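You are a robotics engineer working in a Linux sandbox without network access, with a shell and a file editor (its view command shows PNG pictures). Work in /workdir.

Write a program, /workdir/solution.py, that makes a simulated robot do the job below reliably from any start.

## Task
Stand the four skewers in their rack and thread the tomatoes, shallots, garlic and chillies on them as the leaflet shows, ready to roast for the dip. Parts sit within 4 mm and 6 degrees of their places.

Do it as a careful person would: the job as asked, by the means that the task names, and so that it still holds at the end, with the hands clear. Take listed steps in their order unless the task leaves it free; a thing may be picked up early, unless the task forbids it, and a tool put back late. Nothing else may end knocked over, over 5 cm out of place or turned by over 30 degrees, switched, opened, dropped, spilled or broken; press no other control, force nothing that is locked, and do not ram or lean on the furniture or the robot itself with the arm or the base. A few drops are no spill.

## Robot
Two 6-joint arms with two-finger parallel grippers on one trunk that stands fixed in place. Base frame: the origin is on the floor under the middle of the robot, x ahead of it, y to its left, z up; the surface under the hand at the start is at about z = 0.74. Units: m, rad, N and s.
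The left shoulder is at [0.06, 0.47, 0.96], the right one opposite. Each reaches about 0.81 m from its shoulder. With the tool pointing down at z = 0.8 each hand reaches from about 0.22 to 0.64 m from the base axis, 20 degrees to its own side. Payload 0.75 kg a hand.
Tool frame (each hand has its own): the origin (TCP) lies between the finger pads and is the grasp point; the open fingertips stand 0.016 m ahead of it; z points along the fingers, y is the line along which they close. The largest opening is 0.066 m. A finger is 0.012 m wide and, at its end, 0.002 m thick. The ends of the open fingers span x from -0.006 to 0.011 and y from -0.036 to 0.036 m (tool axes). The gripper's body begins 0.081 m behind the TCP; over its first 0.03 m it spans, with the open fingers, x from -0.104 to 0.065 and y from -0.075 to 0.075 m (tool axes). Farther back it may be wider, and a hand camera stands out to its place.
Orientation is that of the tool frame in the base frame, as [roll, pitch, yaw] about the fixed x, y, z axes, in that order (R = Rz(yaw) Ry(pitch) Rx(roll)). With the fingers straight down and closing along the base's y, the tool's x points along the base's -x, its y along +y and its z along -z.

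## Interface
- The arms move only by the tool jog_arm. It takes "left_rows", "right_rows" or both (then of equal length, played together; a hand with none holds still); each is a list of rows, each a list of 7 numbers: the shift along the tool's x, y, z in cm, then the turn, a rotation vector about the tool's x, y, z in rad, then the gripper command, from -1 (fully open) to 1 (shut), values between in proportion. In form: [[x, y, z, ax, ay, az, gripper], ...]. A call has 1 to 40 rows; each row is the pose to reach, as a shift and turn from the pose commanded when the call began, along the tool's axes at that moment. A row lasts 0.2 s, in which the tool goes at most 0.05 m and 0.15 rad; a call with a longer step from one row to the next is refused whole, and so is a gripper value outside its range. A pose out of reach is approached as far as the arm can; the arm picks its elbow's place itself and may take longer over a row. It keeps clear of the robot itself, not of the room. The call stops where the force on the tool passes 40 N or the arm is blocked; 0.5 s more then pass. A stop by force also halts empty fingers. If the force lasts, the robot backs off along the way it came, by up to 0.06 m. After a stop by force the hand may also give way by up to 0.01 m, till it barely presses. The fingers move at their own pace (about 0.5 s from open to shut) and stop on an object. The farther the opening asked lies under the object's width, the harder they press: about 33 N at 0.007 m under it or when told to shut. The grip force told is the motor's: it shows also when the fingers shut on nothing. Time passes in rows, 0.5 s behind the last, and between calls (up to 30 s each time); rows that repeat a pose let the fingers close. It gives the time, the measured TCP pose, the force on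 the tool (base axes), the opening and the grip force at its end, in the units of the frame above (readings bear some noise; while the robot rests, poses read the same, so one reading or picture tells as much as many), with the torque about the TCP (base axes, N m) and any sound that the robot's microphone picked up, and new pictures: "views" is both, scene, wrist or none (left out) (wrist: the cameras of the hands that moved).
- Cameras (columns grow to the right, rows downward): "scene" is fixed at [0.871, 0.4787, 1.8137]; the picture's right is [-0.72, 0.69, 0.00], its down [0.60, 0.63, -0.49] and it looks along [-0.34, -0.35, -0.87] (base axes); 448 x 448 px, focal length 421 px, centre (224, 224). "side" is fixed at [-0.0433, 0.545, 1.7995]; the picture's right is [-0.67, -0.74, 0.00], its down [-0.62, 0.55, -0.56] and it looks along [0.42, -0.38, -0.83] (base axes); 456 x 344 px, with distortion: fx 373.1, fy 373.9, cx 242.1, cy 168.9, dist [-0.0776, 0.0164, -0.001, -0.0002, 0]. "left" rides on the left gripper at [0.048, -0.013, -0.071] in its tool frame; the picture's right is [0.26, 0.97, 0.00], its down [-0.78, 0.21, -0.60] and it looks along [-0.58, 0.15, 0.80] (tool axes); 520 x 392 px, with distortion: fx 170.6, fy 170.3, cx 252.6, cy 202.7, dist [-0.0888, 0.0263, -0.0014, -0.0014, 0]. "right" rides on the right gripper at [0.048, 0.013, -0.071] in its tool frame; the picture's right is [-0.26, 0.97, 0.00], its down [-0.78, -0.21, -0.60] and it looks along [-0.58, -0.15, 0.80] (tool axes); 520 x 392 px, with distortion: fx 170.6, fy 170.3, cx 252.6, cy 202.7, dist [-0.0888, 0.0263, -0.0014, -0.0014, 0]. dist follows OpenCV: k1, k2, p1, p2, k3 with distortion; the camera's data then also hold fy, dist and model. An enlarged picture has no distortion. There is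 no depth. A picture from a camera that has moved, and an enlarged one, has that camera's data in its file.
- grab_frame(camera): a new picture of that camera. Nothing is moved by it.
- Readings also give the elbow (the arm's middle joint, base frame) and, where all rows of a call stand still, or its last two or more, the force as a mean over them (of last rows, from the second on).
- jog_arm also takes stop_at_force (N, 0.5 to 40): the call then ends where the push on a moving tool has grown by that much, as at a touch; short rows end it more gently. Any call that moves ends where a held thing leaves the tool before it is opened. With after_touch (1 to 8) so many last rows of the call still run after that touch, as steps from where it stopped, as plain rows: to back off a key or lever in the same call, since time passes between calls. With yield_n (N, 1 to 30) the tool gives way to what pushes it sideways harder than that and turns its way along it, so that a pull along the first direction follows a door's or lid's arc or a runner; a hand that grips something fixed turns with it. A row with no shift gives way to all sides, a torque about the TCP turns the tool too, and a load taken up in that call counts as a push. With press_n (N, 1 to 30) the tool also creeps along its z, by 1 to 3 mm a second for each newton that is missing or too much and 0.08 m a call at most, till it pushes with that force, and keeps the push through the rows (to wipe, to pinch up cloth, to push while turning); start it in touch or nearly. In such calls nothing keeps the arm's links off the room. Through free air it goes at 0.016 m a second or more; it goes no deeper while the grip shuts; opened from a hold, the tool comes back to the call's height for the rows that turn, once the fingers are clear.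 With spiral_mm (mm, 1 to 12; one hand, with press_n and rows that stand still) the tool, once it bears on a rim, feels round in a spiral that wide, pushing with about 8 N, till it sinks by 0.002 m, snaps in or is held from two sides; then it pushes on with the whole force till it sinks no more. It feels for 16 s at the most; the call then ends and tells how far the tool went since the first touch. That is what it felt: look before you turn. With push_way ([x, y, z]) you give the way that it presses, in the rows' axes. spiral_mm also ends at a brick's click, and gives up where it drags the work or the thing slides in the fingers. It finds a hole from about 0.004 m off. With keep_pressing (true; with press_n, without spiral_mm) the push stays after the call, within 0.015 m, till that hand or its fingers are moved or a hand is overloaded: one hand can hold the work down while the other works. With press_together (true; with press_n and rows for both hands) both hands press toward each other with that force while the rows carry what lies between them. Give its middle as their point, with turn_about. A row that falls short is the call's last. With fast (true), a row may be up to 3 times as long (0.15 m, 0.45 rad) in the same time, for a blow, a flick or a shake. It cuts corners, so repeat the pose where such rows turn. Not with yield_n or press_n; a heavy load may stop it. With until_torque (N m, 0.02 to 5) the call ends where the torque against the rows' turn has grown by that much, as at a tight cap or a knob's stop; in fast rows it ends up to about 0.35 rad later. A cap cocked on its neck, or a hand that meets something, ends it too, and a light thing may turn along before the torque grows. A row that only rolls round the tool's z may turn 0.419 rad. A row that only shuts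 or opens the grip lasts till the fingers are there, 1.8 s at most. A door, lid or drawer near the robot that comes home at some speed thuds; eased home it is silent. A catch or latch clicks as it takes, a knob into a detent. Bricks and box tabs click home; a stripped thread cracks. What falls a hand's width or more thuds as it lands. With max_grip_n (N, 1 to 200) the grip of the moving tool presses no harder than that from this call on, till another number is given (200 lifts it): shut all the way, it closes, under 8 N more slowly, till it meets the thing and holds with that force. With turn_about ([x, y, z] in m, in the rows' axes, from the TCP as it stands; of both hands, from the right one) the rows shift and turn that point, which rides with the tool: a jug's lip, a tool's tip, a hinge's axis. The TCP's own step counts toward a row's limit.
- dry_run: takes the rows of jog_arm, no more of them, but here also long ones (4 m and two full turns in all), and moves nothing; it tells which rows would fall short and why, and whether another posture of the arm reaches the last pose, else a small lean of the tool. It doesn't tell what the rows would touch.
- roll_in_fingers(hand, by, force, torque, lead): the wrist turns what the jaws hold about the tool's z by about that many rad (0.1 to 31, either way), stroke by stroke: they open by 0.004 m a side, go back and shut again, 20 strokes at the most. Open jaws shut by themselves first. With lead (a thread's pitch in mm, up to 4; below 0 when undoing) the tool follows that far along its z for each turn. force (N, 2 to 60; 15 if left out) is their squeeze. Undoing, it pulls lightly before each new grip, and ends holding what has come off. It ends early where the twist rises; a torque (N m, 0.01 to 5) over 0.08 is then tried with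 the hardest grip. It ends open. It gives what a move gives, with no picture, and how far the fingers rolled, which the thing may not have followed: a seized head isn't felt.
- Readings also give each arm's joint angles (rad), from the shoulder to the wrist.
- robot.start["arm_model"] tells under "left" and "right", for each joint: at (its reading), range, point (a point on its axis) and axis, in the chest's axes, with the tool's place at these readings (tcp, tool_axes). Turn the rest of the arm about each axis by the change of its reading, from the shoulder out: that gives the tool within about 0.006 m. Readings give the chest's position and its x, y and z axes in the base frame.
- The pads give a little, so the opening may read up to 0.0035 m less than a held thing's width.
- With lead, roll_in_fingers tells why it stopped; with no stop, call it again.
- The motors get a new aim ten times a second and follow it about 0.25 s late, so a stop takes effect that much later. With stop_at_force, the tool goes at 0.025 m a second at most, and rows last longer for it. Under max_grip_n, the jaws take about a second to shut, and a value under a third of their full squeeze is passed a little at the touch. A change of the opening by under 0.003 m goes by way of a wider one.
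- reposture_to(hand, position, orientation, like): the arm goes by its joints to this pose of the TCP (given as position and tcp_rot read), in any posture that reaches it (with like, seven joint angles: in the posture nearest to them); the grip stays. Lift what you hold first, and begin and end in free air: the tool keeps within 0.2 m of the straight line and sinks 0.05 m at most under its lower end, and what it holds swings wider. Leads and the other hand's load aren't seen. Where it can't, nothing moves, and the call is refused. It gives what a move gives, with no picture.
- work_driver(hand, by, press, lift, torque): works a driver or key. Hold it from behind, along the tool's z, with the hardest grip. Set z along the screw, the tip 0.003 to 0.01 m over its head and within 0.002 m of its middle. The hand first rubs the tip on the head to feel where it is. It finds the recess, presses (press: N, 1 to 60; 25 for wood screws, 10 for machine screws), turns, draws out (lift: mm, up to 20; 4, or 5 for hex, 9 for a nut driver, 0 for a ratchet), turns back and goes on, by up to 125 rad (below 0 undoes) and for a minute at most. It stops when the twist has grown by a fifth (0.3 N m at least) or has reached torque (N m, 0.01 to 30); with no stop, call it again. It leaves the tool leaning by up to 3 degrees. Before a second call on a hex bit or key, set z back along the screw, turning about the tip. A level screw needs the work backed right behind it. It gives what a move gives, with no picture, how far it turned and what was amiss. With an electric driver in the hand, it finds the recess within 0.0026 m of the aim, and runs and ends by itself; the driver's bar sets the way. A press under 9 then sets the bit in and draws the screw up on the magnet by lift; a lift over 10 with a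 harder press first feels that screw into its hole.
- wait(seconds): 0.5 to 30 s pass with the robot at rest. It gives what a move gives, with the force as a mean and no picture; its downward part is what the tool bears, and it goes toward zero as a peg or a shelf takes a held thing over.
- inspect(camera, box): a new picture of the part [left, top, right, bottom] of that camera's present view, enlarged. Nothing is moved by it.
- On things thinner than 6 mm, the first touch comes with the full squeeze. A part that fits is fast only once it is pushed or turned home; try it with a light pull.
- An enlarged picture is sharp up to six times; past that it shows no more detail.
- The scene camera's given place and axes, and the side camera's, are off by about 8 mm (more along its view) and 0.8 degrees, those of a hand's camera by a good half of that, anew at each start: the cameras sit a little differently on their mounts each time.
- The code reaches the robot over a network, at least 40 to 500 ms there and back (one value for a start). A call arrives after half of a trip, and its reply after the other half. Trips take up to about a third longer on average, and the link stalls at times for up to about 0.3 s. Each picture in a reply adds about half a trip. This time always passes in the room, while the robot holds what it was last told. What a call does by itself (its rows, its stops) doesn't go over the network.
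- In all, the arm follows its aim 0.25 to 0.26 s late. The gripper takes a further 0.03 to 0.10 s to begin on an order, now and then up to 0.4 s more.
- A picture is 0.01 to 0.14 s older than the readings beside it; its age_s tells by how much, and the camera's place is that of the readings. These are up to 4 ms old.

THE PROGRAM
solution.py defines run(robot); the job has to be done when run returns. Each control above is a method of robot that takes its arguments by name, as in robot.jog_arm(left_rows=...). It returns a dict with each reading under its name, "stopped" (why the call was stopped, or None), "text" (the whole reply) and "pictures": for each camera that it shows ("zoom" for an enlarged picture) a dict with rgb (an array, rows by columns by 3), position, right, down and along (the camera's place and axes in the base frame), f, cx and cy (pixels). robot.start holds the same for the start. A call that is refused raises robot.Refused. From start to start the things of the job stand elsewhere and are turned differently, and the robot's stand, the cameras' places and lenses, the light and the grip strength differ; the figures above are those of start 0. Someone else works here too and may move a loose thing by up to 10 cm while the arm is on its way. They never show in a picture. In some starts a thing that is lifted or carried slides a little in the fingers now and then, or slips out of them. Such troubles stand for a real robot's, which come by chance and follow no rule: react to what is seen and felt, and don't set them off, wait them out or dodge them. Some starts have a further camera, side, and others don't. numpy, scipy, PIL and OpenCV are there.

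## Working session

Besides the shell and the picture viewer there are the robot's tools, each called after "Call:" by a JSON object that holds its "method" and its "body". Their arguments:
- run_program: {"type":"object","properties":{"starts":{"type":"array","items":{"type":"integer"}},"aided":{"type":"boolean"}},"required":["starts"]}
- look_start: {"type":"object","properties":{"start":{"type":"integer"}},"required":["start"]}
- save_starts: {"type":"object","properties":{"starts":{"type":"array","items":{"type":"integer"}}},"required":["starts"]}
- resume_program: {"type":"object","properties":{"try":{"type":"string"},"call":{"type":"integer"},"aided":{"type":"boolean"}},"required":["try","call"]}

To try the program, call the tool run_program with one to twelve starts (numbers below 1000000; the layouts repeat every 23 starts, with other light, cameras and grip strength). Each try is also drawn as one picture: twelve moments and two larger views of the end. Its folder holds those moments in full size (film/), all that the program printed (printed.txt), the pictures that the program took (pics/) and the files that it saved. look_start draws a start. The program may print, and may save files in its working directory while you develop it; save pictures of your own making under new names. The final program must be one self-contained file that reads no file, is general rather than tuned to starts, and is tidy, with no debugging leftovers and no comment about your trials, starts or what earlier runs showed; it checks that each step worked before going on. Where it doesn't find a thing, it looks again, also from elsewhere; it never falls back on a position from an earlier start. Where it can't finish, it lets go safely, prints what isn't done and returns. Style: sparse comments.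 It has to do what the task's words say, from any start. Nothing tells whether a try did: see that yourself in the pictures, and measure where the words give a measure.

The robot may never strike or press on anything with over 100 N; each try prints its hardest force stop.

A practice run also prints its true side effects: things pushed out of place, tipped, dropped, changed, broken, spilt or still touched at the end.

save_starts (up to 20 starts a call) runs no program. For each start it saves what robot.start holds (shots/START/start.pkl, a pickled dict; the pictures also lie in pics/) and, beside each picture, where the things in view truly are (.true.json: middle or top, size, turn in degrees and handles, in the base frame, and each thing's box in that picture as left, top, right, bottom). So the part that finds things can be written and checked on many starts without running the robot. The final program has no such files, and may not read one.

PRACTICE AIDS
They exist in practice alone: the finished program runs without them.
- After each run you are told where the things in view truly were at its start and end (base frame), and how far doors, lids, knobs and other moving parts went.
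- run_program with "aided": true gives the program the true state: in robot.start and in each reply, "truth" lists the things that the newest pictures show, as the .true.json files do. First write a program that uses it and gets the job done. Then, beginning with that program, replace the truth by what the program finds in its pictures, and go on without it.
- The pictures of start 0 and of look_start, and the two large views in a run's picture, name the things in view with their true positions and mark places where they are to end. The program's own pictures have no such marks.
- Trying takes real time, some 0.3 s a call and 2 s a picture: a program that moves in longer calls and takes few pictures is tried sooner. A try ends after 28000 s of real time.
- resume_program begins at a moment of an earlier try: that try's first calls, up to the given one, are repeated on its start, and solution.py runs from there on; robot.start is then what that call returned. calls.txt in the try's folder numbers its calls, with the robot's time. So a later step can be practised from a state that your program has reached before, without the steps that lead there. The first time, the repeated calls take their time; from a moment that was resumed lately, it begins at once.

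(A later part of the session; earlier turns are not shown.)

```bash
cd /workdir && sed -n 1,420p parts/80_job.py
```

```text
# x, y, z, azimuth, tilt, lean
SURVEY = {
    'left': [(0.33, 0.42, 1.05, 0, 5, 0), (0.28, 0.54, 0.99, 10, -15, 0), (0.42, 0.55, 0.98, 25, 15, 15),
             (0.66, 0.62, 0.97, 20, 20, 0), (0.68, 0.45, 0.97, -10, 25, 0), (0.56, 0.47, 0.97, -20, 5, -15),
             (0.58, 0.30, 0.99, 20, 0, 0), (0.46, 0.30, 0.90, -75, 20, 0), (0.36, 0.28, 0.92, 40, 25, -10),
             (0.30, 0.16, 1.0, -10, -5, 20), (0.40, 0.06, 1.0, -60, 0, 0), (0.55, 0.12, 1.02, -25, 25, -15),
             (0.47, 0.17, 0.97, 70, 0, -15), (0.30, 0.03, 1.05, -100, 15, 0), (0.36, 0.2, 1.1, -30, 10, 0)],
    'right': [(0.33, -0.42, 1.05, 0, 5, 0), (0.28, -0.34, 0.99, 0, -15, 0), (0.42, -0.55, 1.0, 30, 15, -15),
              (0.66, -0.40, 1.01, -10, 25, 0), (0.56, -0.42, 1.02, 20, 5, 15), (0.56, -0.25, 1.03, 70, 10, 0),
              (0.36, -0.28, 1.0, -10, 15, 15), (0.30, -0.16, 1.0, 10, -5, -20), (0.40, -0.06, 1.0, 70, 0, 0),
              (0.52, -0.05, 1.02, 45, 30, 15), (0.33, 0.04, 0.97, 100, 20, 0), (0.41, 0.09, 1.0, 60, 35, -10),
              (0.28, 0.0, 0.93, 20, 15, 20), (0.36, -0.1, 1.1, 40, 15, 0)]}


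Errand = namedtuple('Errand', 'socket limit keep_off side')
UPRIGHT = np.cos(rad(7))
MOST_STEPS, MOST_MISHAPS, MOST_FETCHES = 250, 25, 14


def survey_pose(x, y, z, *angles):
    return Pose(np.array([x, y, z]), tool_axes(*rad(angles)))


def parking(arm):
    return Pose(np.array([0.25, arm.base[1], 1.08]), tool_axes(0.0, 0.0))


def tip_of(skewer):
    return skewer.point + SKEWER.length * skewer.pose.axes[:, 2]


def turn_between(first, second):
    return norm(logm(first.T @ second))


class Cook:
    """The two arms, and what they can see and do."""

    def __init__(self, robot):
        self.arms = [Arm(robot, side) for side in ('left', 'right')]
        self.scene = self.active = None
        self.safe_height = 0.0
        self.rack_seen = self.scene_seen = True

    # Moving about

    def travel(self, arm, pose, opening=None):
        if self.active not in (None, arm):
            self.park(self.active)
        self.active, self.safe_height = arm, pose.point[2]
        if opening is not None:
            arm.opening = min(opening, WIDEST)
        if self.scene:
            arm.follow(route(self.scene, arm, pose, max(arm.opening, arm.width)))
        else:
            arm.follow(np.linspace(arm.q, arm.joints(*pose), 4)[1:])

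    def park(self, arm):
        self.travel(arm, parking(arm))
        self.active = None

    def rise(self, arm):
        arm.move(*raised(arm, arm.pose(), max(self.safe_height, arm.pose().point[2] + 0.005), 0.15), step=0.015)

    def release(self, arm):
        arm.holds(None, None)
        arm.set_opening(arm.width + 0.014)
        self.rise(arm)

    def look_from_above(self, arm, point, height, near=None, insistence=8, sights=(-UP,)):
        pose = vantage(self.scene, arm, point, height, arm.joints(*near) if near else arm.q, insistence, sights)
        self.travel(arm, pose, None if arm.load else WIDEST)

    # Taking stock

    def tour(self, arm, lowest, shift):
        views, close = [], []
        for k, pose in enumerate(SURVEY[arm.side]):
            pose = survey_pose(*pose)
            self.travel(arm, raised(arm, Pose(pose.point + shift, pose.axes), lowest), None if arm.load else WIDEST)
            views.append(arm.look())
            if k % 4 == 0 and not self.scene:
                close.append(arm.look(carry(arm.pose(), (FINGERTIP, np.eye(3))).point, 0.08))
        return views, close

    def survey(self, shift):
        """Calibrates the arms and finds everything."""
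        for arm in self.arms:
            arm.resync()
        self.park(self.arms[1])
        views, tips = {}, {}
        for arm in self.arms:
            views[arm], close = self.tour(arm, 0, shift)
            arm.white, tips[arm] = grey_point(views[arm]), fingertips(close)
        groups = calibrate(self.arms, views, tips)
        places = adjust(self.arms, groups, tips)
        views = sum(views.values(), [])
        scene = Scene(views)
        adjust(self.arms, groups, tips, [scene.resting_height(g[0].kind, p) for g, p in zip(groups, places)])
        for view in views:
            view.place()
        self.scene = scene
        self.take_stock(views)
        note('survey', len(groups), [len(t) for t in tips.values()])  # dev
        LOG.append(('cal', [a.errors.copy() for a in self.arms], [(t.kind.name, t.pose) for t in scene.things], scene.rack))  # dev

    def take_stock(self, views=None):
        """Finds the rack and all loose things afresh."""
        scene = self.scene
        shift = 0.025 * heading(self.arms[0].reply['clock'])
        views = views or [view for arm in self.arms for view in self.tour(arm, 0.98, shift)[0]]
        scene.find_fixtures(views)
        scene.things = scene.mounted() + [arm.load for arm in self.arms if arm.load]
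        seen = [s for view in views for s in self.strays(view, KINDS)]
        found = []
        for group in cluster(seen, np.array([ground(s) for s in seen]), 0.015, 1):
            point = np.median([ground(s) for s in group[:4]], 0)
            result = fit_piece([s.view for s in group[:4]], group[0].kind, point, None, [0.003] * 3 + [0.01] * 3)
            found.append((result.score * min(len(group), 4), Thing(group[0].kind, *result[:2])))
        for slot in moved(SLOTS, upright(scene.holder)) + PLATE * UP:
            near = sorted(views, key=lambda view: norm(view.point - slot))[:4]
            result = fit(near, SKEWER.parts[:2], slot, np.eye(3), [0.003, 0.003, 0.001, 0.01, 0.01, 1e-4])
            note('  slot', result.scores)  # dev
            found.append((result.scores[1], Thing(SKEWER, *result[:2])))
        for evidence, thing in sorted(found, key=lambda pair: -pair[0]):
            wanted = sum(t.kind is thing.kind for t in scene.things) < len(SOCKETS)
            if wanted and evidence > 0.55 and all(norm(t.point - thing.point) > 0.014 for t in scene.things):
                scene.things.append(thing)
        self.rack_seen = self.scene_seen = True
        note('stock', [len(scene.loose(k)) for k in (SKEWER, *KINDS)], np.array(sorted(e for e, _ in found)))  # dev

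    def strays(self, view, kinds, sought=None):
        """Sightings that no known thing accounts for."""
        known = [t for t in self.scene.things if not t.lost and t is not sought and t.kind is not SKEWER]
        return [s for s in sightings(view, kinds)
                if all(norm(np.cross((t.point - view.point) @ view.axes, s.ray))
                       > t.kind.reach * (0.7 if t.socket is None else 1.2)
                       for t in known if t.kind.colour is s.kind.colour or t.socket is not None)]

    def nearest_arm(self, point):
        return min(self.arms, key=lambda arm: norm(arm.base - point) - 0.1 * (arm is self.active) + bool(arm.load))

    def search(self, thing):
        """Looks round the place where a thing was last."""
        if thing.socket is not None and thing.sought < 2:
            thing.sought += 1
            self.search_rack()
            return self.review(self.active, thing.socket)
        self.scene_seen, thing.socket = False, None
        if thing.kind is SKEWER:
            return
        last = thing.point * [1, 1, 0] + TABLE * UP
        arm = self.nearest_arm(last)
        for height in (0.96, 1.04):
            self.look_from_above(arm, last, height)
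            seen = [ground(s) for s in self.strays(arm.look(), [thing.kind])]
            if seen:
                thing.pose = Pose(min(seen, key=lambda point: norm(point - last)), np.eye(3))
                thing.lost, thing.tipped, self.scene_seen = False, False, True
                note('found', thing.kind.name, thing.point)  # dev
                return

    def search_rack(self):
        self.scene_seen = False
        arm = self.active or self.nearest_arm(self.scene.rack.point)
        views = []
        for end in self.scene.sockets()[[0, -1]]:
            self.look_from_above(arm, end, 1.01, insistence=3)
            views.append(arm.look())
        best = self.fit_rack(views, self.scene.rack)
        if best.score < 0.7:
            point, yaw = find_rack(views)
            best = max((self.fit_rack(views, Place(point + shift * heading(yaw), yaw))
                        for shift in np.arange(-3, 4) * 0.015), key=lambda f: f.score)
        self.scene.shift_rack(Place(best.point, yaw_of(best.axes)))
        self.spot_rack(views)
        self.rack_seen = self.scene_seen = True

    # Measuring

    def masked(self, view, hulls):
        arm = view.arm
        return view.without(hulls + (arm.load.hulls(carry(view.tool, arm.hold)) if arm.load else []))

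    def fit_rack(self, views, place):
        scene = self.scene
        motion = carry(upright(place), invert(upright(scene.rack)))
        aboard = [hull for t in scene.mounted() for hull in t.hulls(carry(motion, t.pose))]
        views = [self.masked(view, aboard) for view in views]
        parts, fits = [RACK_PLATE] + RACK_RINGS, []
        for first, sigma in (([RACK_PLATE], [0.005, 0.005, 0.0007, 0.002, 0.002, 0.05]),
                             (parts, [0.004, 0.004, 0.003, 0.002, 0.002, 0.02])):
            if not fits or fits[0].score < 0.78:
                rough = fit(views, first, *upright(place), sigma)
                fits.append(fit(views, parts, *rough[:2], [0.002, 0.002, 0.001, 0.004, 0.004, 0.007], 4))
        return max(fits, key=lambda f: f.score)

    def spot_rack(self, views):
        """Measures the rack; it has to be about where it was."""
        result = self.fit_rack(views, self.scene.rack)
        trace('rack', result, upright(self.scene.rack))  # dev
        if result.score < 0.5 or result.count < 30:
            self.rack_seen = False
            raise Trouble('the rack is not where it was')
        self.scene.shift_rack(Place(result.point, yaw_of(result.axes)))

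    def rack_view(self, arm, socket):
        return arm.look((self.scene.sockets()[socket] + self.scene.rack.point) / 2, 0.26)

    def check_rack(self, arm, socket, near):
        """Measures the rack from a safe height, on the way to a pose."""
        self.look_from_above(arm, self.scene.sockets()[socket], 1.0 if arm.load else 0.97, near, 0)
        self.spot_rack([self.rack_view(arm, socket)])

    def fit_loose(self, views, thing, point):
        kind = thing.kind
        height = thing.socket is None and self.scene.resting_height(kind, point)
        loose = [0.0007, 0.01, 0.01] if height else [0.002, 0.1, 0.1]
        point = np.r_[point[:2], height or point[2]]
        result = fit_piece(views, kind, point, None, [0.003, 0.003, *loose, 1e-4, 0.015])
        return fit(views, kind.parts, *result[:2], [0.001, 0.001, *loose, 0.1 if kind.period else 1e-4, 0.015])

    def spot(self, arm, thing):
        """Measures a loose vegetable from above and, if it does not seem to stand upright, from the side too."""
        kind, view = thing.kind, self.close_up(arm, thing)
        result = self.fit_loose([view], thing, thing.point)
        near = [ground(s) for s in self.strays(view, [kind], thing)]
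        if result.score < 0.8:
            result = max([result] + [self.fit_loose([view], thing, point) for point in near], key=lambda f: f.score)
        if result.scores[0] < 0.8 or result.scores[1] < 0.7 or result.axes[2, 2] < UPRIGHT:
            point = min(near, key=lambda point: norm(point - result.point), default=result.point)
            if near or result.score > 0.45:
                around = yaw_of(result.axes) + rad([90, 270] if kind.pointed else np.arange(0, 360, 30))
                self.look_from_above(arm, point, point[2] + 0.06, None, 20, unit(heading(around) - UP))
                views = [view, arm.look(point, 2 * kind.reach + 0.04)]
                tipped = fit_tipped(views, kind, point)
                result = fit(views, kind.parts, *result[:2], [0.001] * 3 + [0.01, 0.01, 0.05, 0.01])
                trace('tipped ' + kind.name, tipped, result)  # dev
                result = tipped if tipped.score > result.score + 0.02 else result
        thing.tipped = result.axes[2, 2] < UPRIGHT
        turn = yaw_of(result.axes) - yaw_of(thing.pose.axes)
        turn = 0 if thing.tipped else wrap(turn, kind.period or 1e-9) - turn
        self.accept(thing, result._replace(axes=result.axes @ rot(2, turn)))

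    def still_there(self, arm, thing):
        return fit([self.close_up(arm, thing)], thing.kind.parts, *thing.pose, [0.0015] * 3 + [0.01] * 3).score > 0.85

    def respot(self, view, thing):
        """Measures a thing again just before it is gripped, as this posture has it."""
        if thing.kind is SKEWER:
            if thing.socket is not None:
                return self.spot_skewer([view], thing.socket)
            sigma = [0.003, 0.003, 0.001, 0.02, 0.02, 1e-4]
        else:
            sigma = [0.0015, 0.0015, 0.001, 0.005, 0.005, 0.02 if thing.kind.pointed else 1e-4, 0.015]
        self.accept(thing, fit([view], thing.kind.parts, *thing.pose, sigma, 4))

    def accept(self, thing, result):
        trace('spot ' + thing.kind.name, result, thing.pose)  # dev
        if result.score < 0.65 or result.count < 25:
            thing.lost = True
            raise Trouble('a %s is not where it was' % thing.kind.name)
        thing.pose = Pose(*result[:2])
        audit(thing)  # dev

    def close_up(self, arm, thing):
        if thing.kind is SKEWER:
            return arm.look(thing.point + 0.07 * UP, 0.17)
        return arm.look(thing.point, 2 * thing.kind.reach + 0.04)

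    def spot_grasp(self, arm):
        """Measures the load while it still rests, when its height tells how far it is from the camera."""
        thing, kind = arm.load, arm.load.kind
        views = [self.close_up(arm, thing)]
        sigma = [0.0012, 0.0012, 0.0005, 0.04, 0.04, 0.08 if kind.pointed else 1e-4, 0.025]
        turns = [0, -wrap(np.arctan2(*arm.hold.axes[1, :2]), np.pi)][:1 + kind.pointed]
        result = max((fit(views, kind.held(arm.hold), thing.point, thing.pose.axes @ rot(2, turn), sigma)
                      for turn in turns), key=lambda f: f.score)
        trace('grasp ' + kind.name, result, thing.pose)  # dev
        if result.score < (0.5 if thing.tipped else 0.65):
            arm.holds(None, None)
            raise Trouble('the %s moved as it was gripped' % kind.name)
        thing.size = result.size
        arm.holds(thing, carry(invert(arm.pose()), result[:2]))
        audit(thing)  # dev

    def spot_load(self, arm):
        """Measures how the load sits in the fingers; returns how far that has changed."""
        thing, kind, hold = arm.load, arm.load.kind, arm.hold
        if kind is SKEWER:
            view = arm.look(thing.point + 0.04 * UP, 0.13)
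            sigma = [0.001, 0.001, 0.001, 0.02, 0.07, 1e-4, 0.005]
        else:
            view = self.close_up(arm, thing)
            sigma = [0.001, 0.0007, 0.001, 0.04, 0.07, 0.04, 0.006]
        views, parts = [view.in_tool()], kind.held(hold)
        result = fit(views, parts, *hold, sigma, 3, kind.grip * UP, thing.size)
        for widen in (3, 6):
            if result.score < 0.85 or min(result.scores[:3]) < 0.65:
                wide = fit(views, parts, *hold, np.multiply(sigma, [widen, 1, widen, 2, widen, 2, 1]), 5,
                           kind.grip * UP, thing.size)
                result = wide if wide.score > result.score + 0.05 else result
        if not kind.pointed:
            result = result._replace(axes=result.axes @ rot(2, -logm(hold.axes.T @ result.axes)[2]))
        trace('load ' + kind.name, result, hold)  # dev
        if result.score < 0.68 or result.count < 15:
            return np.inf
        arm.holds(thing, Pose(*result[:2]))
        audit(thing)  # dev
        return norm(result.point - hold.point) + 0.015 * turn_between(result.axes, hold.axes)

    def guard_shift(self, arm):
        """How far the guard of a held skewer has moved; its handle may be hidden."""
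        view = arm.look(arm.load.point + SKEWER.guard * UP, 0.08).in_tool()
        result = fit([view], SKEWER.parts[1:2], *arm.hold, [0.0015] * 3 + [0.01] * 3)
        trace('load guard skewer', result, arm.hold)  # dev
        return norm(result.point - arm.hold.point) if result.score > 0.45 else np.inf

    def check_pierced(self, arm, skewer):
        """Checks that the skewer comes out of the load's hole."""
        piece = arm.load
        top, end = piece.kind.half, tip_of(skewer)[2] - piece.point[2]
        view = arm.look(piece.point + min(end, top + 0.03) / 2 * UP, 0.07)
        sigma = [0.0008, 0.0008, 0.002, 0.03, 0.03, 1e-4]
        result = fit([view], [shaft(top, end)], piece.point, np.eye(3), sigma, 4, top * UP)
        trace('pierced skewer', result, (piece.point, np.eye(3)))  # dev
        if result.score < 0.3 and result.count > 10:
            raise Trouble('the skewer did not go through the ' + piece.kind.name)

    def spot_skewer(self, views, socket):
        """Measures the bare part of a skewer in the rack; returns where its foot is."""
        skewer, *pieces = self.scene.stack(socket)
        views = [self.masked(view, []) for view in views]
        covered = SKEWER.guard + sum(2 * piece.kind.half for piece in pieces)
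        parts = [shaft(covered + 0.002, SKEWER.length)] if pieces else SKEWER.parts[1:]
        foot = self.scene.sockets()[socket]
        result = fit(views, parts, foot, np.eye(3), [0.002, 0.002, 0.0012, 0.01, 0.01, 1e-4], 4)
        leaning = fit(views, parts, foot, np.eye(3), [0.002, 0.002, 0.0012, 0.045, 0.045, 1e-4], 5)
        result = leaning if leaning.score > result.score + 0.05 else result
        trace('skewer', result, (foot, np.eye(3)))  # dev
        if result.score < 0.6 or result.count < 10:
            self.rack_seen = False
            raise Trouble('a skewer is not seen in its socket')
        skewer.pose = Pose(*result[:2])
        audit(skewer)  # dev
        return tip_of(skewer) - SKEWER.length * UP if result.axes[2, 2] > np.cos(rad(1.5)) else skewer.point

    def review(self, arm, socket):
        """Checks that the topmost thing of a socket sits as the leaflet shows."""
        *below, top = self.scene.stack(socket)
        kind = top.kind
        middle = top.point + 0.1 * UP * (kind is SKEWER)
        self.look_from_above(arm, middle, 0.95, insistence=8 if below else 0)
        views = [arm.look(middle, 2 * kind.reach + 0.04 if below else 0.16)]
        self.spot_rack([self.rack_view(arm, socket)])
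        top.lost = True
        if not below:
            self.spot_skewer(views, socket)
            top.lost = False
            return
        goal = self.goal(kind, socket)
        yaw = goal.yaw + wrap(yaw_of(top.pose.axes) - goal.yaw, kind.period or 2 * np.pi)
        sigma = [0.002, 0.002, 0.0012, 0.02, 0.02, 0.1 if kind.period else 1e-4, 0.015]
        result = fit(views, kind.parts, goal.point, rot(2, yaw), sigma)
        if result.score < 0.8:
            wide = fit_piece(views, kind, goal.point, None, [0.005, 0.005, 0.002, 0.04, 0.04, 1e-4, 0.015])
            result = max(result, fit(views, kind.parts, *wide[:2], sigma), key=lambda f: f.score)
        trace('on ' + kind.name, result, upright((goal.point, yaw)))  # dev
        if result.score < 0.55:
            raise Trouble('a %s is not on its skewer' % kind.name)
        top.pose, top.lost = Pose(*result[:2]), False
        audit(top)  # dev
        turn = wrap(yaw_of(result.axes) - goal.yaw, kind.period or 1e-9)
        top.askew = norm(result.point - goal.point) > 0.007 or abs(turn) > rad(3.5)
        note('  review', kind.name, (result.point - goal.point) * 1000, np.degrees(turn), top.askew)  # dev

    # Handling

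    def goal(self, kind, socket, foot=None):
        foot = self.scene.sockets()[socket] if foot is None else foot
        if kind is SKEWER:
            return Goal(foot, 0.0, HOVER, None)
        below = SKEWER.guard + sum(2 * other.half for other in KINDS[:KINDS.index(kind)])
        return Goal(foot + (below + kind.half) * UP, self.scene.rack.yaw + TIP_ANGLE,
                    SKEWER.length + 0.014 - below, self.scene.stack(socket)[0])

    def approach(self, arm, thing, grip, opening):
        """Brings the open hand over a thing and measures it; False if it lies otherwise than planned."""
        planned, tipped = thing.pose, thing.tipped
        lift = HOVER if thing.socket is None else self.goal(thing.kind, thing.socket).lift
        if thing.socket is not None:
            self.check_rack(arm, thing.socket, lifted(carry(planned, grip), lift))
        elif thing.kind is not SKEWER:
            self.look_from_above(arm, thing.point, thing.point[2] + 0.07, lifted(carry(planned, grip), lift))
            if not thing.tipped or not self.still_there(arm, thing):
                self.spot(arm, thing)
        if (norm(thing.point - planned.point) > 0.006 or turn_between(thing.pose.axes, planned.axes) > rad(10)
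                or thing.tipped != tipped):
            return False
        self.travel(arm, lifted(carry(thing.pose, grip), lift), opening + 0.02)
        self.respot(self.close_up(arm, thing), thing)
        return True

    def take(self, thing, grip):
        """Grips a thing and lifts it, or nudges it into line; True if it is held."""
        kind, arm = thing.kind, grip.arm
        if not self.approach(arm, thing, grip.pose, grip.opening):
            return False
        first = pose = carry(thing.pose, grip.pose)
        if grip.use in SWEEPS:
            first, pose = sweep_poses(thing, pose, grip.use)
        arm.opening = min(grip.opening, WIDEST)
        arm.move(*lifted(first, kind.half + 0.015))
        arm.settle(lifted(first, kind.half + 0.015), 0.0015, 0.006, tries=3)
        left = arm.lower(first)
        if grip.use in SWEEPS:
            way = unit((pose.point - first.point) * [1, 1, 0])
            note('  slipped in', (arm.pose().point - first.point) * 1000, way)  # dev
```

```bash
cd /workdir && sed -n 420,800p parts/80_job.py
```

```text
            note('  slipped in', (arm.pose().point - first.point) * 1000, way)  # dev
            arm.move(arm.pose().point + 0.005 * way, pose.axes, step=0.003)
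            arm.move(*pose, step=0.003)
            thing.pose = Pose(thing.point + SWEEP * way, thing.pose.axes)
            left = arm.lower(pose)
        thing.hemmed = True
        if left > 0.004:
            raise Trouble('the fingers did not get down to the ' + kind.name)
        arm.set_opening(0, max_grip_n=kind.squeeze)
        note('  shut', left * 1000, arm.width * 1000, grip.widest * 1000, (arm.pose().point - pose.point) * 1000)  # dev
        if arm.width > grip.widest:
            raise Trouble('the fingers caught something beside the ' + kind.name)
        thing.hemmed = False
        if arm.width < kind.thinnest:
            raise Trouble('the fingers missed the ' + kind.name)
        if grip.use not in (DIRECT, INDIRECT):
            askew = np.arctan2(*pose.axes[1::-1, 1]) - np.arctan2(*thing.pose.axes[1::-1, 0]) - np.pi / 2
            thing.pose = Pose(thing.point, rot(2, wrap(askew, np.pi)) @ thing.pose.axes)
            self.release(arm)
            return False
        point, axes = carry(invert(arm.pose()), thing.pose)
        arm.holds(thing, Pose(point - [0, (point + kind.grip * axes[:, 2])[1], 0], axes))
        if kind is not SKEWER:
            self.spot_grasp(arm)
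        if thing.socket is None or kind is SKEWER:
            self.rise(arm)
            thing.socket = None
        else:
            arm.move(*lifted(arm.pose(), 0.004))
        return True

    def tool_for(self, arm, point, yaw):
        return carry(upright((point, yaw)), invert(arm.hold))

    def easiest_yaw(self, arm, goal):
        yaws = goal_yaws(arm.load.kind, goal)
        costs = goal_effort(self.scene, arm, arm.load, goal, self.tool_for(arm, goal.point, yaws), arm.width)
        return yaws[costs.argmin()], costs.min()

    def lay_down(self, arm, goal):
        self.travel(arm, lifted(self.tool_for(arm, goal.point, goal.yaw), HOVER))
        doubt = 0.004 * np.isinf(self.spot_load(arm))
        arm.lower(self.tool_for(arm, goal.point + doubt * UP, goal.yaw))
        self.release(arm)

    def set_upright(self, arm, side, keep_off):
        """Lays the load down turned so far that it stands, or topples, with that side up."""
        thing = arm.load
        pose = choose_righting(self.scene, self.arms, arm, side, keep_off)
        self.travel(arm, lifted(pose, HOVER))
        falling = np.cross(thing.pose.axes @ side, UP)
        toppling = thing.kind.pointed and norm(falling) > 0.3
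        arm.lower(lifted(pose, -0.002 * toppling))
        note('  set', (arm.pose().point - pose.point) * 1000)  # dev
        arm.holds(None, None)
        thing.pose = Pose(thing.point, expm(falling) @ thing.pose.axes)
        width, back = arm.width, unit(np.cross(falling, UP)) * toppling
        if toppling:
            # The lower finger slides out from under it while the upper one draws its top over.
            arm.swing(back, 0.0025)
            arm.opening = width + 0.004
            arm.swing(back, 0.013)
        arm.opening = width + 0.012
        arm.move(arm.pose().point + 0.006 * back + 0.005 * abs(pose.axes[2, 1]) * UP, pose.axes, step=0.003)
        arm.opening = min(width + 0.02, WIDEST)
        arm.move(arm.pose().point - 0.025 * pose.axes[:, 2] + 0.003 * UP, pose.axes, step=0.005)
        self.rise(arm)
        self.look_from_above(arm, thing.point, thing.point[2] + 0.07)
        self.spot(arm, thing)

    def aim(self, arm, end, point, yaw, tolerance):
        """Brings the load, upright, with its lower end to a point."""
        for attempt in range(5):
            changed = self.spot_load(arm)
            if np.isinf(changed):
                raise BadHold('the %s does not sit well in the fingers' % arm.load.kind.name)
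            miss = arm.load.point + end * arm.load.pose.axes[:, 2] - point
            if attempt and changed < 0.001 and norm(miss[:2]) < tolerance and abs(miss[2]) < 0.005:
                note('  aimed', miss * 1000)  # dev
                return
            pose = self.tool_for(arm, point - end * UP, yaw)
            if arm.spare(*pose) < 0.05:
                raise BadHold('the %s cannot be brought upright' % arm.load.kind.name)
            arm.settle(pose, 0.0012, 0.004, arm.hold.point + end * arm.hold.axes[:, 2])
        raise Trouble('the %s could not be lined up' % arm.load.kind.name)

    def enter(self, arm, height):
        """Lowers the load to a height and checks that nothing held it up."""
        pose = lifted(arm.pose(), height - arm.load.point[2])
        arm.move(*pose, step=0.005)
        if arm.pose().point[2] - pose.point[2] > 0.003:
            arm.move(*pose, step=0.005)
        changed = self.guard_shift(arm) if arm.load.kind is SKEWER else self.spot_load(arm)
        note('  entered', (arm.pose().point - pose.point) * 1000, changed * 1000)  # dev
        if changed > 0.0035:
            raise BadHold('the %s was pushed askew as it went in' % arm.load.kind.name)
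        if arm.load.point[2] - height > 0.004:
            raise Trouble('the %s did not go in' % arm.load.kind.name)

    def stand_skewer(self, arm, socket):
        skewer, scene = arm.load, self.scene
        goal = self.goal(SKEWER, socket)
        yaw = self.easiest_yaw(arm, goal)[0]
        self.check_rack(arm, socket, lifted(self.tool_for(arm, goal.point, yaw), HOVER))
        self.travel(arm, lifted(self.tool_for(arm, scene.sockets()[socket], yaw), HOVER))
        self.spot_rack([arm.look(), arm.look(scene.sockets()[socket] + 0.02 * UP, 0.12)])
        foot = scene.sockets()[socket]
        mouth = foot + (SOCKET_TOP - SEAT) * UP
        self.aim(arm, 0, mouth + 0.008 * UP, yaw, 0.002)
        self.enter(arm, mouth[2] - 0.011)
        left = arm.lower(self.tool_for(arm, foot, yaw))
        note('  stood', (skewer.point - foot) * 1000)  # dev
        if left > 0.008:
            raise Trouble('the skewer did not go home')
        self.release(arm)
        skewer.socket, skewer.pose = socket, Pose(foot, np.eye(3))
        self.review(arm, socket)

    def thread(self, arm, socket):
        kind = arm.load.kind
        goal = self.goal(kind, socket)
        yaw = self.easiest_yaw(arm, goal)[0]
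        self.check_rack(arm, socket, lifted(self.tool_for(arm, goal.point, yaw), goal.lift))
        goal = self.goal(kind, socket)
        yaw += wrap(goal.yaw - yaw, kind.period or 1e-9)
        hover = lifted(self.tool_for(arm, goal.point, yaw), goal.lift)
        views = []
        for pose in sorted(asides(arm, hover), key=lambda pose: norm(pose.point - arm.pose().point)):
            self.travel(arm, pose)
            views.append(arm.look(goal.skewer.point + 0.125 * UP, 0.11))
        foot = self.spot_skewer(views, socket)
        tip = tip_of(goal.skewer)
        arm.move(*self.tool_for(arm, tip + (kind.half + 0.014) * UP, yaw), step=0.012)
        self.aim(arm, -kind.half, tip + 0.007 * UP, yaw, 0.0015)
        self.enter(arm, tip[2] + kind.half - 0.014)
        self.seat(arm, socket, yaw, foot)

    def seat(self, arm, socket, yaw, foot=None):
        """Slides the load down its skewer, which that also sets upright."""
        piece = arm.load
        goal = self.goal(piece.kind, socket, foot)
        piece.socket = socket
        pose = self.tool_for(arm, goal.point, yaw)
        pose = lifted(pose, shortfall(goal, pose))
        arm.move(*lifted(pose, 0.005), step=0.01)
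        arm.settle(lifted(pose, 0.004), 0.0012, 0.004, arm.hold.point, tries=3)
        left = arm.lower(pose)
        self.check_pierced(arm, goal.skewer)
        note('  down', shortfall(goal, self.tool_for(arm, goal.point, yaw)) * 1000, (arm.pose().point - pose.point) * 1000, np.degrees(logm(arm.pose().axes @ pose.axes.T)))  # dev
        if left > 0.006:
            raise Trouble('the %s did not slide down' % piece.kind.name)
        self.release(arm)
        piece.pose = upright((goal.point, yaw))
        self.review(arm, socket)

    def draw_rack(self, drag):
        scene, arm, grip = self.scene, drag.arm, drag.grip
        self.travel(arm, lifted(carry(upright(scene.rack), grip), HOVER + 0.02), 0.05)
        self.spot_rack([arm.look()])
        if norm(scene.rack.point - drag.way[0].point) > 0.01 or abs(scene.rack.yaw - drag.way[0].yaw) > 0.1:
            return
        pose = carry(upright(scene.rack), grip)
        arm.move(*lifted(pose, 0.03))
        arm.settle(lifted(pose, 0.03), 0.002, 0.006, tries=3)
        arm.lower(pose)
        self.rack_seen = False
        arm.set_opening(0, max_grip_n=200)
        note('  rack grip', arm.side, grip.point, arm.width * 1000)  # dev
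        if not 0.022 < arm.width < 0.032:
            raise Trouble('the fingers missed the rack')
        way = np.array([arm.joints(*carry(upright(place), grip)) for place in drag.way])
        try:
            arm.follow(np.linspace(way[:-1], way[1:], 3)[1:].swapaxes(0, 1).reshape(-1, 6))
            arm.follow([2 * way[-1] - arm.q])
        finally:
            point, axes = carry(arm.pose(), invert(grip))
            scene.shift_rack(Place(point, yaw_of(axes)))
        note('  drawn', (arm.pose().point - arm.pose(way[-1]).point) * 1000)  # dev
        self.release(arm)


class Job(Cook):
    """The steps of the leaflet, in their order."""

    def __init__(self, robot):
        super().__init__(robot)
        self.refusal = robot.Refused
        self.errand = self.good_rack = None
        self.searches = 0
        self.unchecked = set(range(len(SOCKETS)))

    def fetch(self, thing, socket, keep_off=()):
        """Takes up a thing for a socket or, with no socket, to clear the rack's way."""
        thing.fetches += 1
        goal = None if socket is None else self.goal(thing.kind, socket)
        grip = choose_grip(self.scene, self.arms, thing, goal, keep_off)
        note(thing.kind.name, thing.point, socket, grip.arm.side, np.degrees(np.arccos(-(thing.pose.axes @ grip.pose.axes)[2, 2])), grip.use, grip.cost, grip.arm.reply['clock'])  # dev
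        self.errand = Errand(socket, grip.cost + 6 if grip.use is DIRECT else 0, keep_off, thing.next_up())
        if self.take(thing, grip) and thing.socket is not None:
            yaw = yaw_of(thing.pose.axes)
            turn = wrap(goal.yaw - yaw, thing.kind.period or 1e-9)
            if grip.use is DIRECT and abs(turn) < rad(30):
                return self.seat(grip.arm, socket, yaw + turn)
            self.rise(grip.arm)
            thing.socket = None

    def deliver(self, arm):
        kind = arm.load.kind
        socket, limit, keep_off, side = self.errand
        goal = None if socket is None else self.goal(kind, socket)
        self.errand = self.errand._replace(limit=limit - 1.5)
        if kind is SKEWER:
            costs = {k: self.easiest_yaw(arm, self.goal(kind, k))[1] + 5 * (k != socket) for k in self.open_sockets(kind)}
            self.stand_skewer(arm, min(costs, key=costs.get))
        elif arm.load.tipped:
            self.set_upright(arm, side, keep_off)
        elif goal and self.easiest_yaw(arm, goal)[1] < limit:
            self.thread(arm, socket)
        else:
            self.lay_down(arm, choose_stop(self.scene, self.arms, arm, goal, keep_off))

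    def open_sockets(self, kind):
        return [k for k in range(len(SOCKETS)) if len(self.scene.stack(k)) == (SKEWER, *KINDS).index(kind)]

    def candidates(self, kind):
        return [t for t in self.scene.loose(kind) if t.fetches < MOST_FETCHES]

    def pair_costs(self, things, sockets):
        """The effort of taking each thing up, and of taking it straight to each socket."""
        scene, kind = self.scene, things[0].kind
        picks = np.array([[pick_effort(scene, arm, t)[0] for arm in self.arms] for t in things])
        puts = np.array([[put_effort(scene, arm, things[0], self.goal(kind, k)) for arm in self.arms] for k in sockets])
        return picks.min((1, 2)), (picks[:, None] + puts).min((2, 3))

    def next_skewer(self):
        """The sockets far from the holder come first; a skewer may be handed on to them from a nearer one."""
        scene = self.scene
        far = norm(scene.sockets() - scene.holder.point)
        sockets = sorted(self.open_sockets(SKEWER), key=lambda k: -far[k])
        things = self.candidates(SKEWER) + [t for t in scene.mounted() if len(scene.stack(t.socket)) == 1]
        costs = self.pair_costs(things, sockets)[1] + 4 * np.arange(len(sockets))
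        for row, thing in zip(costs, things):
            if thing.socket is not None:
                row += np.where(far[sockets] > far[thing.socket], 4, np.inf)
        row, column = np.unravel_index(costs.argmin(), costs.shape)
        return things[row], sockets[column]

    def next_pair(self, kind):
        """The loose thing and the open socket to do next."""
        if kind is SKEWER:
            return self.next_skewer()
        sockets, things = self.open_sockets(kind), self.candidates(kind)
        if any(t.tipped for t in things):
            return next(t for t in things if t.tipped), sockets[0]
        picks, direct = self.pair_costs(things, sockets)
        costs = np.minimum(direct, np.minimum(picks, 99)[:, None] + 6)
        rows, columns = linear_sum_assignment(costs)
        best = costs[rows, columns].argmin()
        return things[rows[best]], sockets[columns[best]]

    def place_rack(self):
        """One step towards a rack that both arms can work at; False if it stands well."""
        rack, good = self.scene.rack, self.good_rack
        if good and norm(rack.point - good.point) + 0.1 * abs(rack.yaw - good.yaw) < 0.012:
            return False
        drag = choose_drag(self.scene, self.arms)
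        if not drag:
            self.good_rack = rack
            return False
        note('rack', rack.point, np.degrees(rack.yaw), drag.way[-1].point, np.degrees(drag.way[-1].yaw), len(drag.blocking))  # dev
        if drag.blocking:
            self.fetch(drag.blocking[0], None, drag.way)
        else:
            self.draw_rack(drag)
        return True

    def advance(self):
        """Does the next thing that is due; False when nothing is."""
        scene = self.scene
        lost = [t for t in scene.things if t.lost]
        askew = [t for t in scene.mounted() if t.askew and t.mendings < 3 and t is scene.stack(t.socket)[-1]]
        due = [kind for kind in (SKEWER, *KINDS) if self.open_sockets(kind)]
        at_hand = [kind for kind in due if self.candidates(kind)]
        if not self.scene_seen:
            self.take_stock()
        elif not self.rack_seen:
            self.search_rack()
        elif self.active and self.active.load:
            self.deliver(self.active)
        elif lost:
            self.search(lost[0])
        elif askew:
            askew[0].mendings += 1
            self.fetch(askew[0], askew[0].socket)
        elif due and due[0] not in at_hand and self.searches < 2:
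            self.searches += 1
            self.scene_seen = False
        elif at_hand:
            if not self.place_rack():
                self.fetch(*self.next_pair(at_hand[0]))
        elif self.unchecked:
            socket = self.unchecked.pop()
            if scene.stack(socket):
                self.review(self.nearest_arm(scene.sockets()[socket]), socket)
        else:
            return False
        return True

    def back_off(self):
        """Gets the hand clear after a mishap."""
        arm = self.active
        if not arm.load:
            arm.set_opening(max(arm.opening, arm.width + 0.014))
        self.rise(arm)
        if arm.load:
            arm.load.socket = None

    def work(self):
        mishaps, shaken, most = 0, False, 0
        for _ in range(MOST_STEPS):
            try:
                if shaken:
                    shaken = False
                    self.back_off()
                elif not self.scene:
                    self.survey(0.01 * (mishaps > 0) * heading(2.0 * mishaps))
                elif not self.advance():
                    return
            except (Trouble, self.refusal) as trouble:
                note('TROUBLE', trouble)  # dev
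                mishaps += 1
                if mishaps > MOST_MISHAPS:
                    raise
                if isinstance(trouble, BadHold):
                    self.errand = self.errand._replace(limit=0)
                if self.active:
                    self.active.shunned.append(self.active.q)
                    shaken = True
            # Postures in which something went wrong are shunned until the job has got further.
            if self.scene and len(self.scene.mounted()) > most:
                most = len(self.scene.mounted())
                for arm in self.arms:
                    arm.shunned.clear()

    def wind_up(self):
        """Puts down whatever is held and takes the hand away."""
        arm = self.active
        for _ in range(3):
            try:
                if arm.load:
                    self.lay_down(arm, choose_stop(self.scene, self.arms, arm, None))
                self.back_off()
                return self.park(arm)
            except (Trouble, self.refusal) as trouble:
                print('Could not clear the hand:', trouble)

    def left_undone(self):
        if not self.scene:
            return ['the things were not found']
        stacks = [self.scene.stack(socket) for socket in range(len(SOCKETS))]
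        return (['place %d has no %s' % (k + 1, kind.name) for k, stack in enumerate(stacks)
                 for kind in (SKEWER, *KINDS)[len(stack):]]
                + ['the %s at place %d is not seen to sit right' % (t.kind.name, t.socket + 1)
                   for stack in stacks for t in stack if t.askew or t.lost])

    def run(self):
        try:
            self.work()
        except Exception as error:
            print('Gave up:', repr(error))
            TEXT.append(_tb.format_exc())  # dev
        if self.active:
            self.wind_up()
        undone = self.left_undone()
        print('Not done: ' + '; '.join(undone) if undone else 'All four skewers are threaded.')
        print('troubles', sum('TROUBLE' in x for x in TEXT))  # dev


def run(robot):
    Job(robot).run()
```

```bash
cd /workdir && cat parts/20_arm.py; cat parts/10_kin.py
```

```text
# Joint friction and sag, in rad at a typical load.
FRICTION = np.array([3.0, 17.0, 8.0, 3.0, 3.8, 3.5]) / 1000
SAG = np.array([0.0, -21.5, -7.0, 0.0, 0.0, 0.0]) / 1000
WIDEST = 0.0661
FINGERTIP = np.array([0.009, 0.0, 0.0146])


def joint_loads(q):
    elbow = UPPER_ARM * np.sin(q[..., 1] + BEND)
    fore = FOREARM * np.sin(q[..., 1] + q[..., 2])
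    tip = norm(forward(q)[0][..., :2])
    loads = np.ones(q.shape)
    loads[..., 1] = (2.5 * elbow + 1.5 * fore + tip) / 1.225
    loads[..., 2] = (1.5 * fore + tip - elbow) / 0.75
    return loads


class Arm:
    """One arm. Poses are true ones: its errors are learnt by calibrate()."""

    def __init__(self, robot, side):
        self.robot, self.side = robot, side
        start = robot.start
        self.base = np.array(start['arm_model'][side]['point'][1]) + start['chest position']
        self.errors = np.zeros(15)
        self.white = np.zeros(2)
        self.lag_error = np.zeros((2, 6))
        self.opening = WIDEST
        self.load = self.hold = None
        self.shunned = []
        self.read(start)
        self.sent = self.q.copy()
        picture = start['pictures'][side]
        point, axes = forward(self.q)
        self.mount = axes.T @ (picture['position'] - point - self.base), axes.T @ picture_axes(picture)

    def read(self, reply):
        self.reply = reply
        axes = Rotation.from_euler('xyz', reply[self.side + '_tcp_rot']).as_matrix()
        self.q = inverse(np.array(reply[self.side + '_position']) - self.base, axes)
        self.width = reply[self.side + '_grip_width']
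        self.holds(self.load, self.hold)

    def holds(self, thing, hold):
        self.load, self.hold = thing, hold
        if thing:
            thing.pose = carry(self.pose(), hold)

    def lose(self):
        self.load.lost = True
        self.holds(None, None)

    def pose(self, q=None):
        point, axes = forward((self.q if q is None else q) + self.errors[:6])
        return Pose(point + self.base + self.errors[6:9], axes)

    def joints(self, point, axes):
        return inverse(point - self.base - self.errors[6:9], axes) - self.errors[:6]

    def eye(self):
        """The camera's place and axes in the tool frame."""
        return self.mount[0] + self.errors[9:12], expm(self.errors[12:]) @ self.mount[1]

    def spare(self, point, axes):
        """How far the pose lies inside the joint ranges; 1 is comfortable, 0 the limit."""
        q = self.joints(point, axes)
        return (np.minimum(q - JOINT_MIN, JOINT_MAX - q) / JOINT_SPARE).min(-1)

    def slack(self):
        """The aim that puts no push on the joints, so that they don't creep."""
        return self.q + SAG * joint_loads(self.q)

    def resync(self):
        """Makes the robot's command a known one again."""
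        point, axes = forward(self.slack())
        self.sent = inverse(point, axes)
        try:
            self.read(self.robot.reposture_to(
                hand=self.side, position=(point + self.base).tolist(),
                orientation=Rotation.from_matrix(axes).as_euler('xyz').tolist(),
                like=list(self.reply[self.side + '_joint angles'])))
        except self.robot.Refused:
            self.sent = self.q.copy()

    def send(self, aims, **options):
        """Plays joint aims as rows."""
        path = [self.sent]
        for aim in np.clip(aims, JOINT_MIN, JOINT_MAX):
            (a, b), (first, second) = forward(np.array([path[-1], aim]))
            count = int(max(norm(b - a) / 0.042, norm(logm(first.T @ second)) / 0.135, norm(aim - path[-1]) / 0.3)) + 1
            path.extend(np.linspace(path[-1], aim, count + 1)[1:])
        grip = float(np.clip(1 - 2 * self.opening / WIDEST, -1, 1))
        for k in range(0, len(path) - 1, 40):
            part = np.array(path[k:k + 41])
            points, axes = forward(part)
            rows = np.c_[100 * (points[1:] - points[0]) @ axes[0], logm(axes[0].T @ axes[1:]),
                         np.full(len(part) - 1, grip)]
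            self.read(self.robot.jog_arm(**{self.side + '_rows': rows.tolist()}, **options))
            self.sent = part[-1]
            stopped = self.reply['stopped'] or ('a row fell short' if 'out of reach' in self.reply['text'] else None)
            slipped = self.load and ('left the tool' in (stopped or '') or self.width < self.load.kind.thinnest)
            if slipped:
                self.lose()
            if stopped:
                self.resync()
            if stopped or slipped:
                raise Trouble(stopped or 'the %s hand lost its load' % self.side)

    def follow(self, path):
        """Moves along joint readings, leading each joint by its friction."""
        path = np.vstack([self.q, path])
        if path[-1, 2] < min(JOINT_MIN[2] + 0.03, path[0, 2]):
            raise Trouble('a place is out of reach of the %s hand' % self.side)
        path[1:] = np.clip(path[1:], JOINT_MIN, JOINT_MAX)
        way = np.zeros(path.shape)
        for k in range(1, len(path)):
            ahead = path[min(k + 1, len(path) - 1)] - path[k - 1]
            way[k] = np.clip(way[k - 1] + ahead / 0.0015, -1, 1)
        loads = joint_loads(path)
        lead = loads * SAG + np.abs(loads) * FRICTION * way
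        learnt = np.maximum(way, 0) * self.lag_error[1] + np.maximum(-way, 0) * self.lag_error[0]
        aims = path + lead + learnt
        self.send(aims[[*range(1, len(path)), -1]])
        if norm(self.pose().point - self.pose(path[-1]).point) > 0.03:
            self.resync()
            raise Trouble('the %s hand did not get where it was sent' % self.side)
        moved = (np.abs(way[-1]) == 1) & (way[-1] * (self.q - path[0]) > 0.001)
        for joint in np.flatnonzero(moved):
            seen = np.clip(self.sent[joint] - self.q[joint] - lead[-1, joint], -0.012, 0.012)
            row = self.lag_error[int(way[-1, joint] > 0)]
            row[joint] += 0.4 * (seen - row[joint])

    def line(self, point, axes, step=0.03, start=None):
        """Joint path along a straight line."""
        start, start_axes = start or self.pose()
        turn = logm(start_axes.T @ axes)
        count = int(max(norm(point - start) / step, norm(turn) / 0.1)) + 1
        t = np.linspace(0, 1, count + 1)[:, None]
        return np.unwrap(self.joints(start + t * (point - start), start_axes @ expm(t * turn)), axis=0)

    def move(self, point, axes, step=0.03):
        self.follow(self.line(point, axes, step)[1:])

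    def settle(self, pose, tolerance, height, tip=np.zeros(3), tries=6):
        """Corrects until tip, a point on the tool, is that near its place, across and in height."""
        def misses(q):
            point, axes = self.pose(q)
            gap = (pose.point + pose.axes @ tip - point - axes @ tip) / [tolerance, tolerance, height]
            return np.r_[gap, logm(pose.axes @ axes.T) / 0.025]

        def size(miss):
            return max(norm(miss[:2]), abs(miss[2]), norm(miss[3:]))

        for attempt in range(tries):
            miss = misses(self.q)
            if size(miss) < 1:
                return True
            slopes = np.array([miss - misses(self.q + 1e-5 * e) for e in np.eye(6)]).T / 1e-5
            # The shoulder and the elbow stick the most, so they are used last.
            for joints in ([0, 3, 4, 5], [0, 2, 3, 4, 5], [0, 1, 2, 3, 4, 5]):
                step = np.zeros(6)
                system = np.r_[slopes[:, joints] * [[3], [3], [1], [1], [1], [1]], 10 * np.eye(len(joints))]
                step[joints] = np.linalg.lstsq(system, np.r_[miss * [3, 3, 1, 1, 1, 1], step[joints]], rcond=None)[0]
                if size(miss - slopes @ step) < 0.7:
                    break
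            if norm(miss[:3] * [tolerance, tolerance, height]) > 0.012:
                self.move(*pose, step=0.012)
            else:
                self.follow([self.q + step])
        return size(misses(self.q)) < 1

    def lower(self, pose, tolerance=0.0012):
        """Goes down to a pose, the last bit in short moves so as not to overshoot."""
        for share in (0.004, 0, 0):
            if self.pose().point[2] - pose.point[2] > share + tolerance:
                self.move(*lifted(pose, share), step=0.008)
        return self.pose().point[2] - pose.point[2]

    def swing(self, way, distance):
        """Draws the tool along the table by the base joint alone, so that it keeps its height."""
        start = self.pose().point
        tangent = np.cross(UP, start - self.base)
        turn = np.r_[np.sign(way @ tangent) / norm(tangent), np.zeros(5)]
        for _ in range(4):
            left = distance - (self.pose().point - start) @ way
            if left > 0.002:
                self.send(self.sent + np.minimum(np.arange(1, 6) / 4, 1)[:, None] * left * turn)

    def set_opening(self, opening, **options):
        self.opening = min(opening, WIDEST)
        self.send([self.slack()] * (3 if opening else 6), **options)

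    def look(self, point=None, span=0.1):
        """A picture; with a point, enlarged to show that span around it."""
        if point is None:
            return View(self, self.robot.grab_frame(camera=self.side)['pictures'][self.side])
        whole = View(self, self.robot.start['pictures'][self.side])
        ring = whole.project(point + span / 2 * heading(np.arange(8) * np.pi / 4) @ whole.axes.T)
        low, high = ring.min(0), ring.max(0)
        half = whole.size / 2 * np.clip(((high - low) / whole.size).max(), 1 / 6, 1)
        middle = np.clip((low + high) / 2, half, whole.size - half)
        box = np.round(np.r_[middle - half, middle + half]).astype(int).tolist()
        return View(self, self.robot.inspect(camera=self.side, box=box)['pictures']['zoom'])
from collections import namedtuple
from copy import copy
from functools import cached_property

import cv2
import numpy as np
from scipy.optimize import least_squares, linear_sum_assignment
from scipy.spatial import ConvexHull
from scipy.spatial.transform import Rotation

rad = np.radians
UP = np.array([0.0, 0.0, 1.0])
Pose = namedtuple('Pose', 'point axes')


class Trouble(Exception):
    """A step did not work out."""


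class BadHold(Trouble):
    """The load has to be gripped afresh."""


def norm(v):
    return np.linalg.norm(v, axis=-1)


def unit(v):
    return v / norm(v)[..., None]


def wrap(angle, period=2 * np.pi):
    return (angle + period / 2) % period - period / 2


def heading(angle):
    return np.stack([np.cos(angle), np.sin(angle), np.zeros_like(angle)], -1)


def rot(axis, angle):
    angle = np.asarray(angle, float)
    i, j = (axis + 1) % 3, (axis + 2) % 3
    m = np.zeros(angle.shape + (3, 3))
    m[..., axis, axis] = 1
    m[..., i, i] = m[..., j, j] = np.cos(angle)
    m[..., j, i] = np.sin(angle)
    m[..., i, j] = -np.sin(angle)
    return m


def expm(vector):
    return Rotation.from_rotvec(vector).as_matrix()


def logm(matrix):
    return Rotation.from_matrix(matrix).as_rotvec()


def yaw_of(axes):
    return np.arctan2(axes[1, 0] - axes[0, 1], axes[0, 0] + axes[1, 1])


def tool_axes(azimuth, tilt, lean=0.0):
    """Fingers down, tipped towards the azimuth by tilt and across it by lean."""
    return rot(2, azimuth) @ rot(0, lean) @ rot(1, np.pi - np.asarray(tilt))


def carry(frame, pose):
    """A pose given in a frame, in that frame's parent."""
    return Pose(frame[0] + (frame[1] @ pose[0][..., None])[..., 0], frame[1] @ pose[1])


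def invert(pose):
    back = np.swapaxes(pose[1], -1, -2)
    return Pose(-(back @ pose[0][..., None])[..., 0], back)


def lifted(pose, height):
    return Pose(pose[0] + np.asarray(height)[..., None] * UP, pose[1])


# Arm kinematics, from the shoulder.
UPPER_ARM, FOREARM, HAND, BEND = 0.3059, 0.300, 0.1997, 0.1963
JOINT_MIN = np.array([-3.0, -1.80, 0.24, -2.96, 0.03, -2.96])
JOINT_MAX = np.array([3.0, 1.218, 3.09, 2.96, 2.19, 2.96])
JOINT_SPARE = np.array([0.1, 0.04, 0.45, 0.25, 0.2, 0.25])


def forward(q):
    waist = rot(2, q[..., 0])
    fore = waist @ rot(1, q[..., 1] + q[..., 2])
    axes = fore @ rot(2, q[..., 3]) @ rot(1, q[..., 4]) @ rot(2, q[..., 5])
    upper = waist @ rot(1, q[..., 1] + BEND)
    return upper[..., 2] * UPPER_ARM + fore[..., 2] * FOREARM + axes[..., 2] * HAND, axes


def inverse(point, axes):
    wrist = point - HAND * axes[..., 2]
    waist = np.arctan2(wrist[..., 1], wrist[..., 0])
    cosine = (norm(wrist) ** 2 - UPPER_ARM ** 2 - FOREARM ** 2) / (2 * UPPER_ARM * FOREARM)
    elbow = np.arccos(np.clip(cosine, -1, 1))
    upper = np.arctan2(norm(wrist[..., :2]), wrist[..., 2]) - np.arctan2(
        FOREARM * np.sin(elbow), UPPER_ARM + FOREARM * np.cos(elbow))
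    m = np.swapaxes(rot(2, waist) @ rot(1, upper + elbow), -1, -2) @ axes
    return np.stack([waist, upper - BEND, elbow + BEND, np.arctan2(m[..., 1, 2], m[..., 0, 2]),
                     np.arccos(np.clip(m[..., 2, 2], -1, 1)), np.arctan2(m[..., 2, 1], -m[..., 2, 0])], -1)
```

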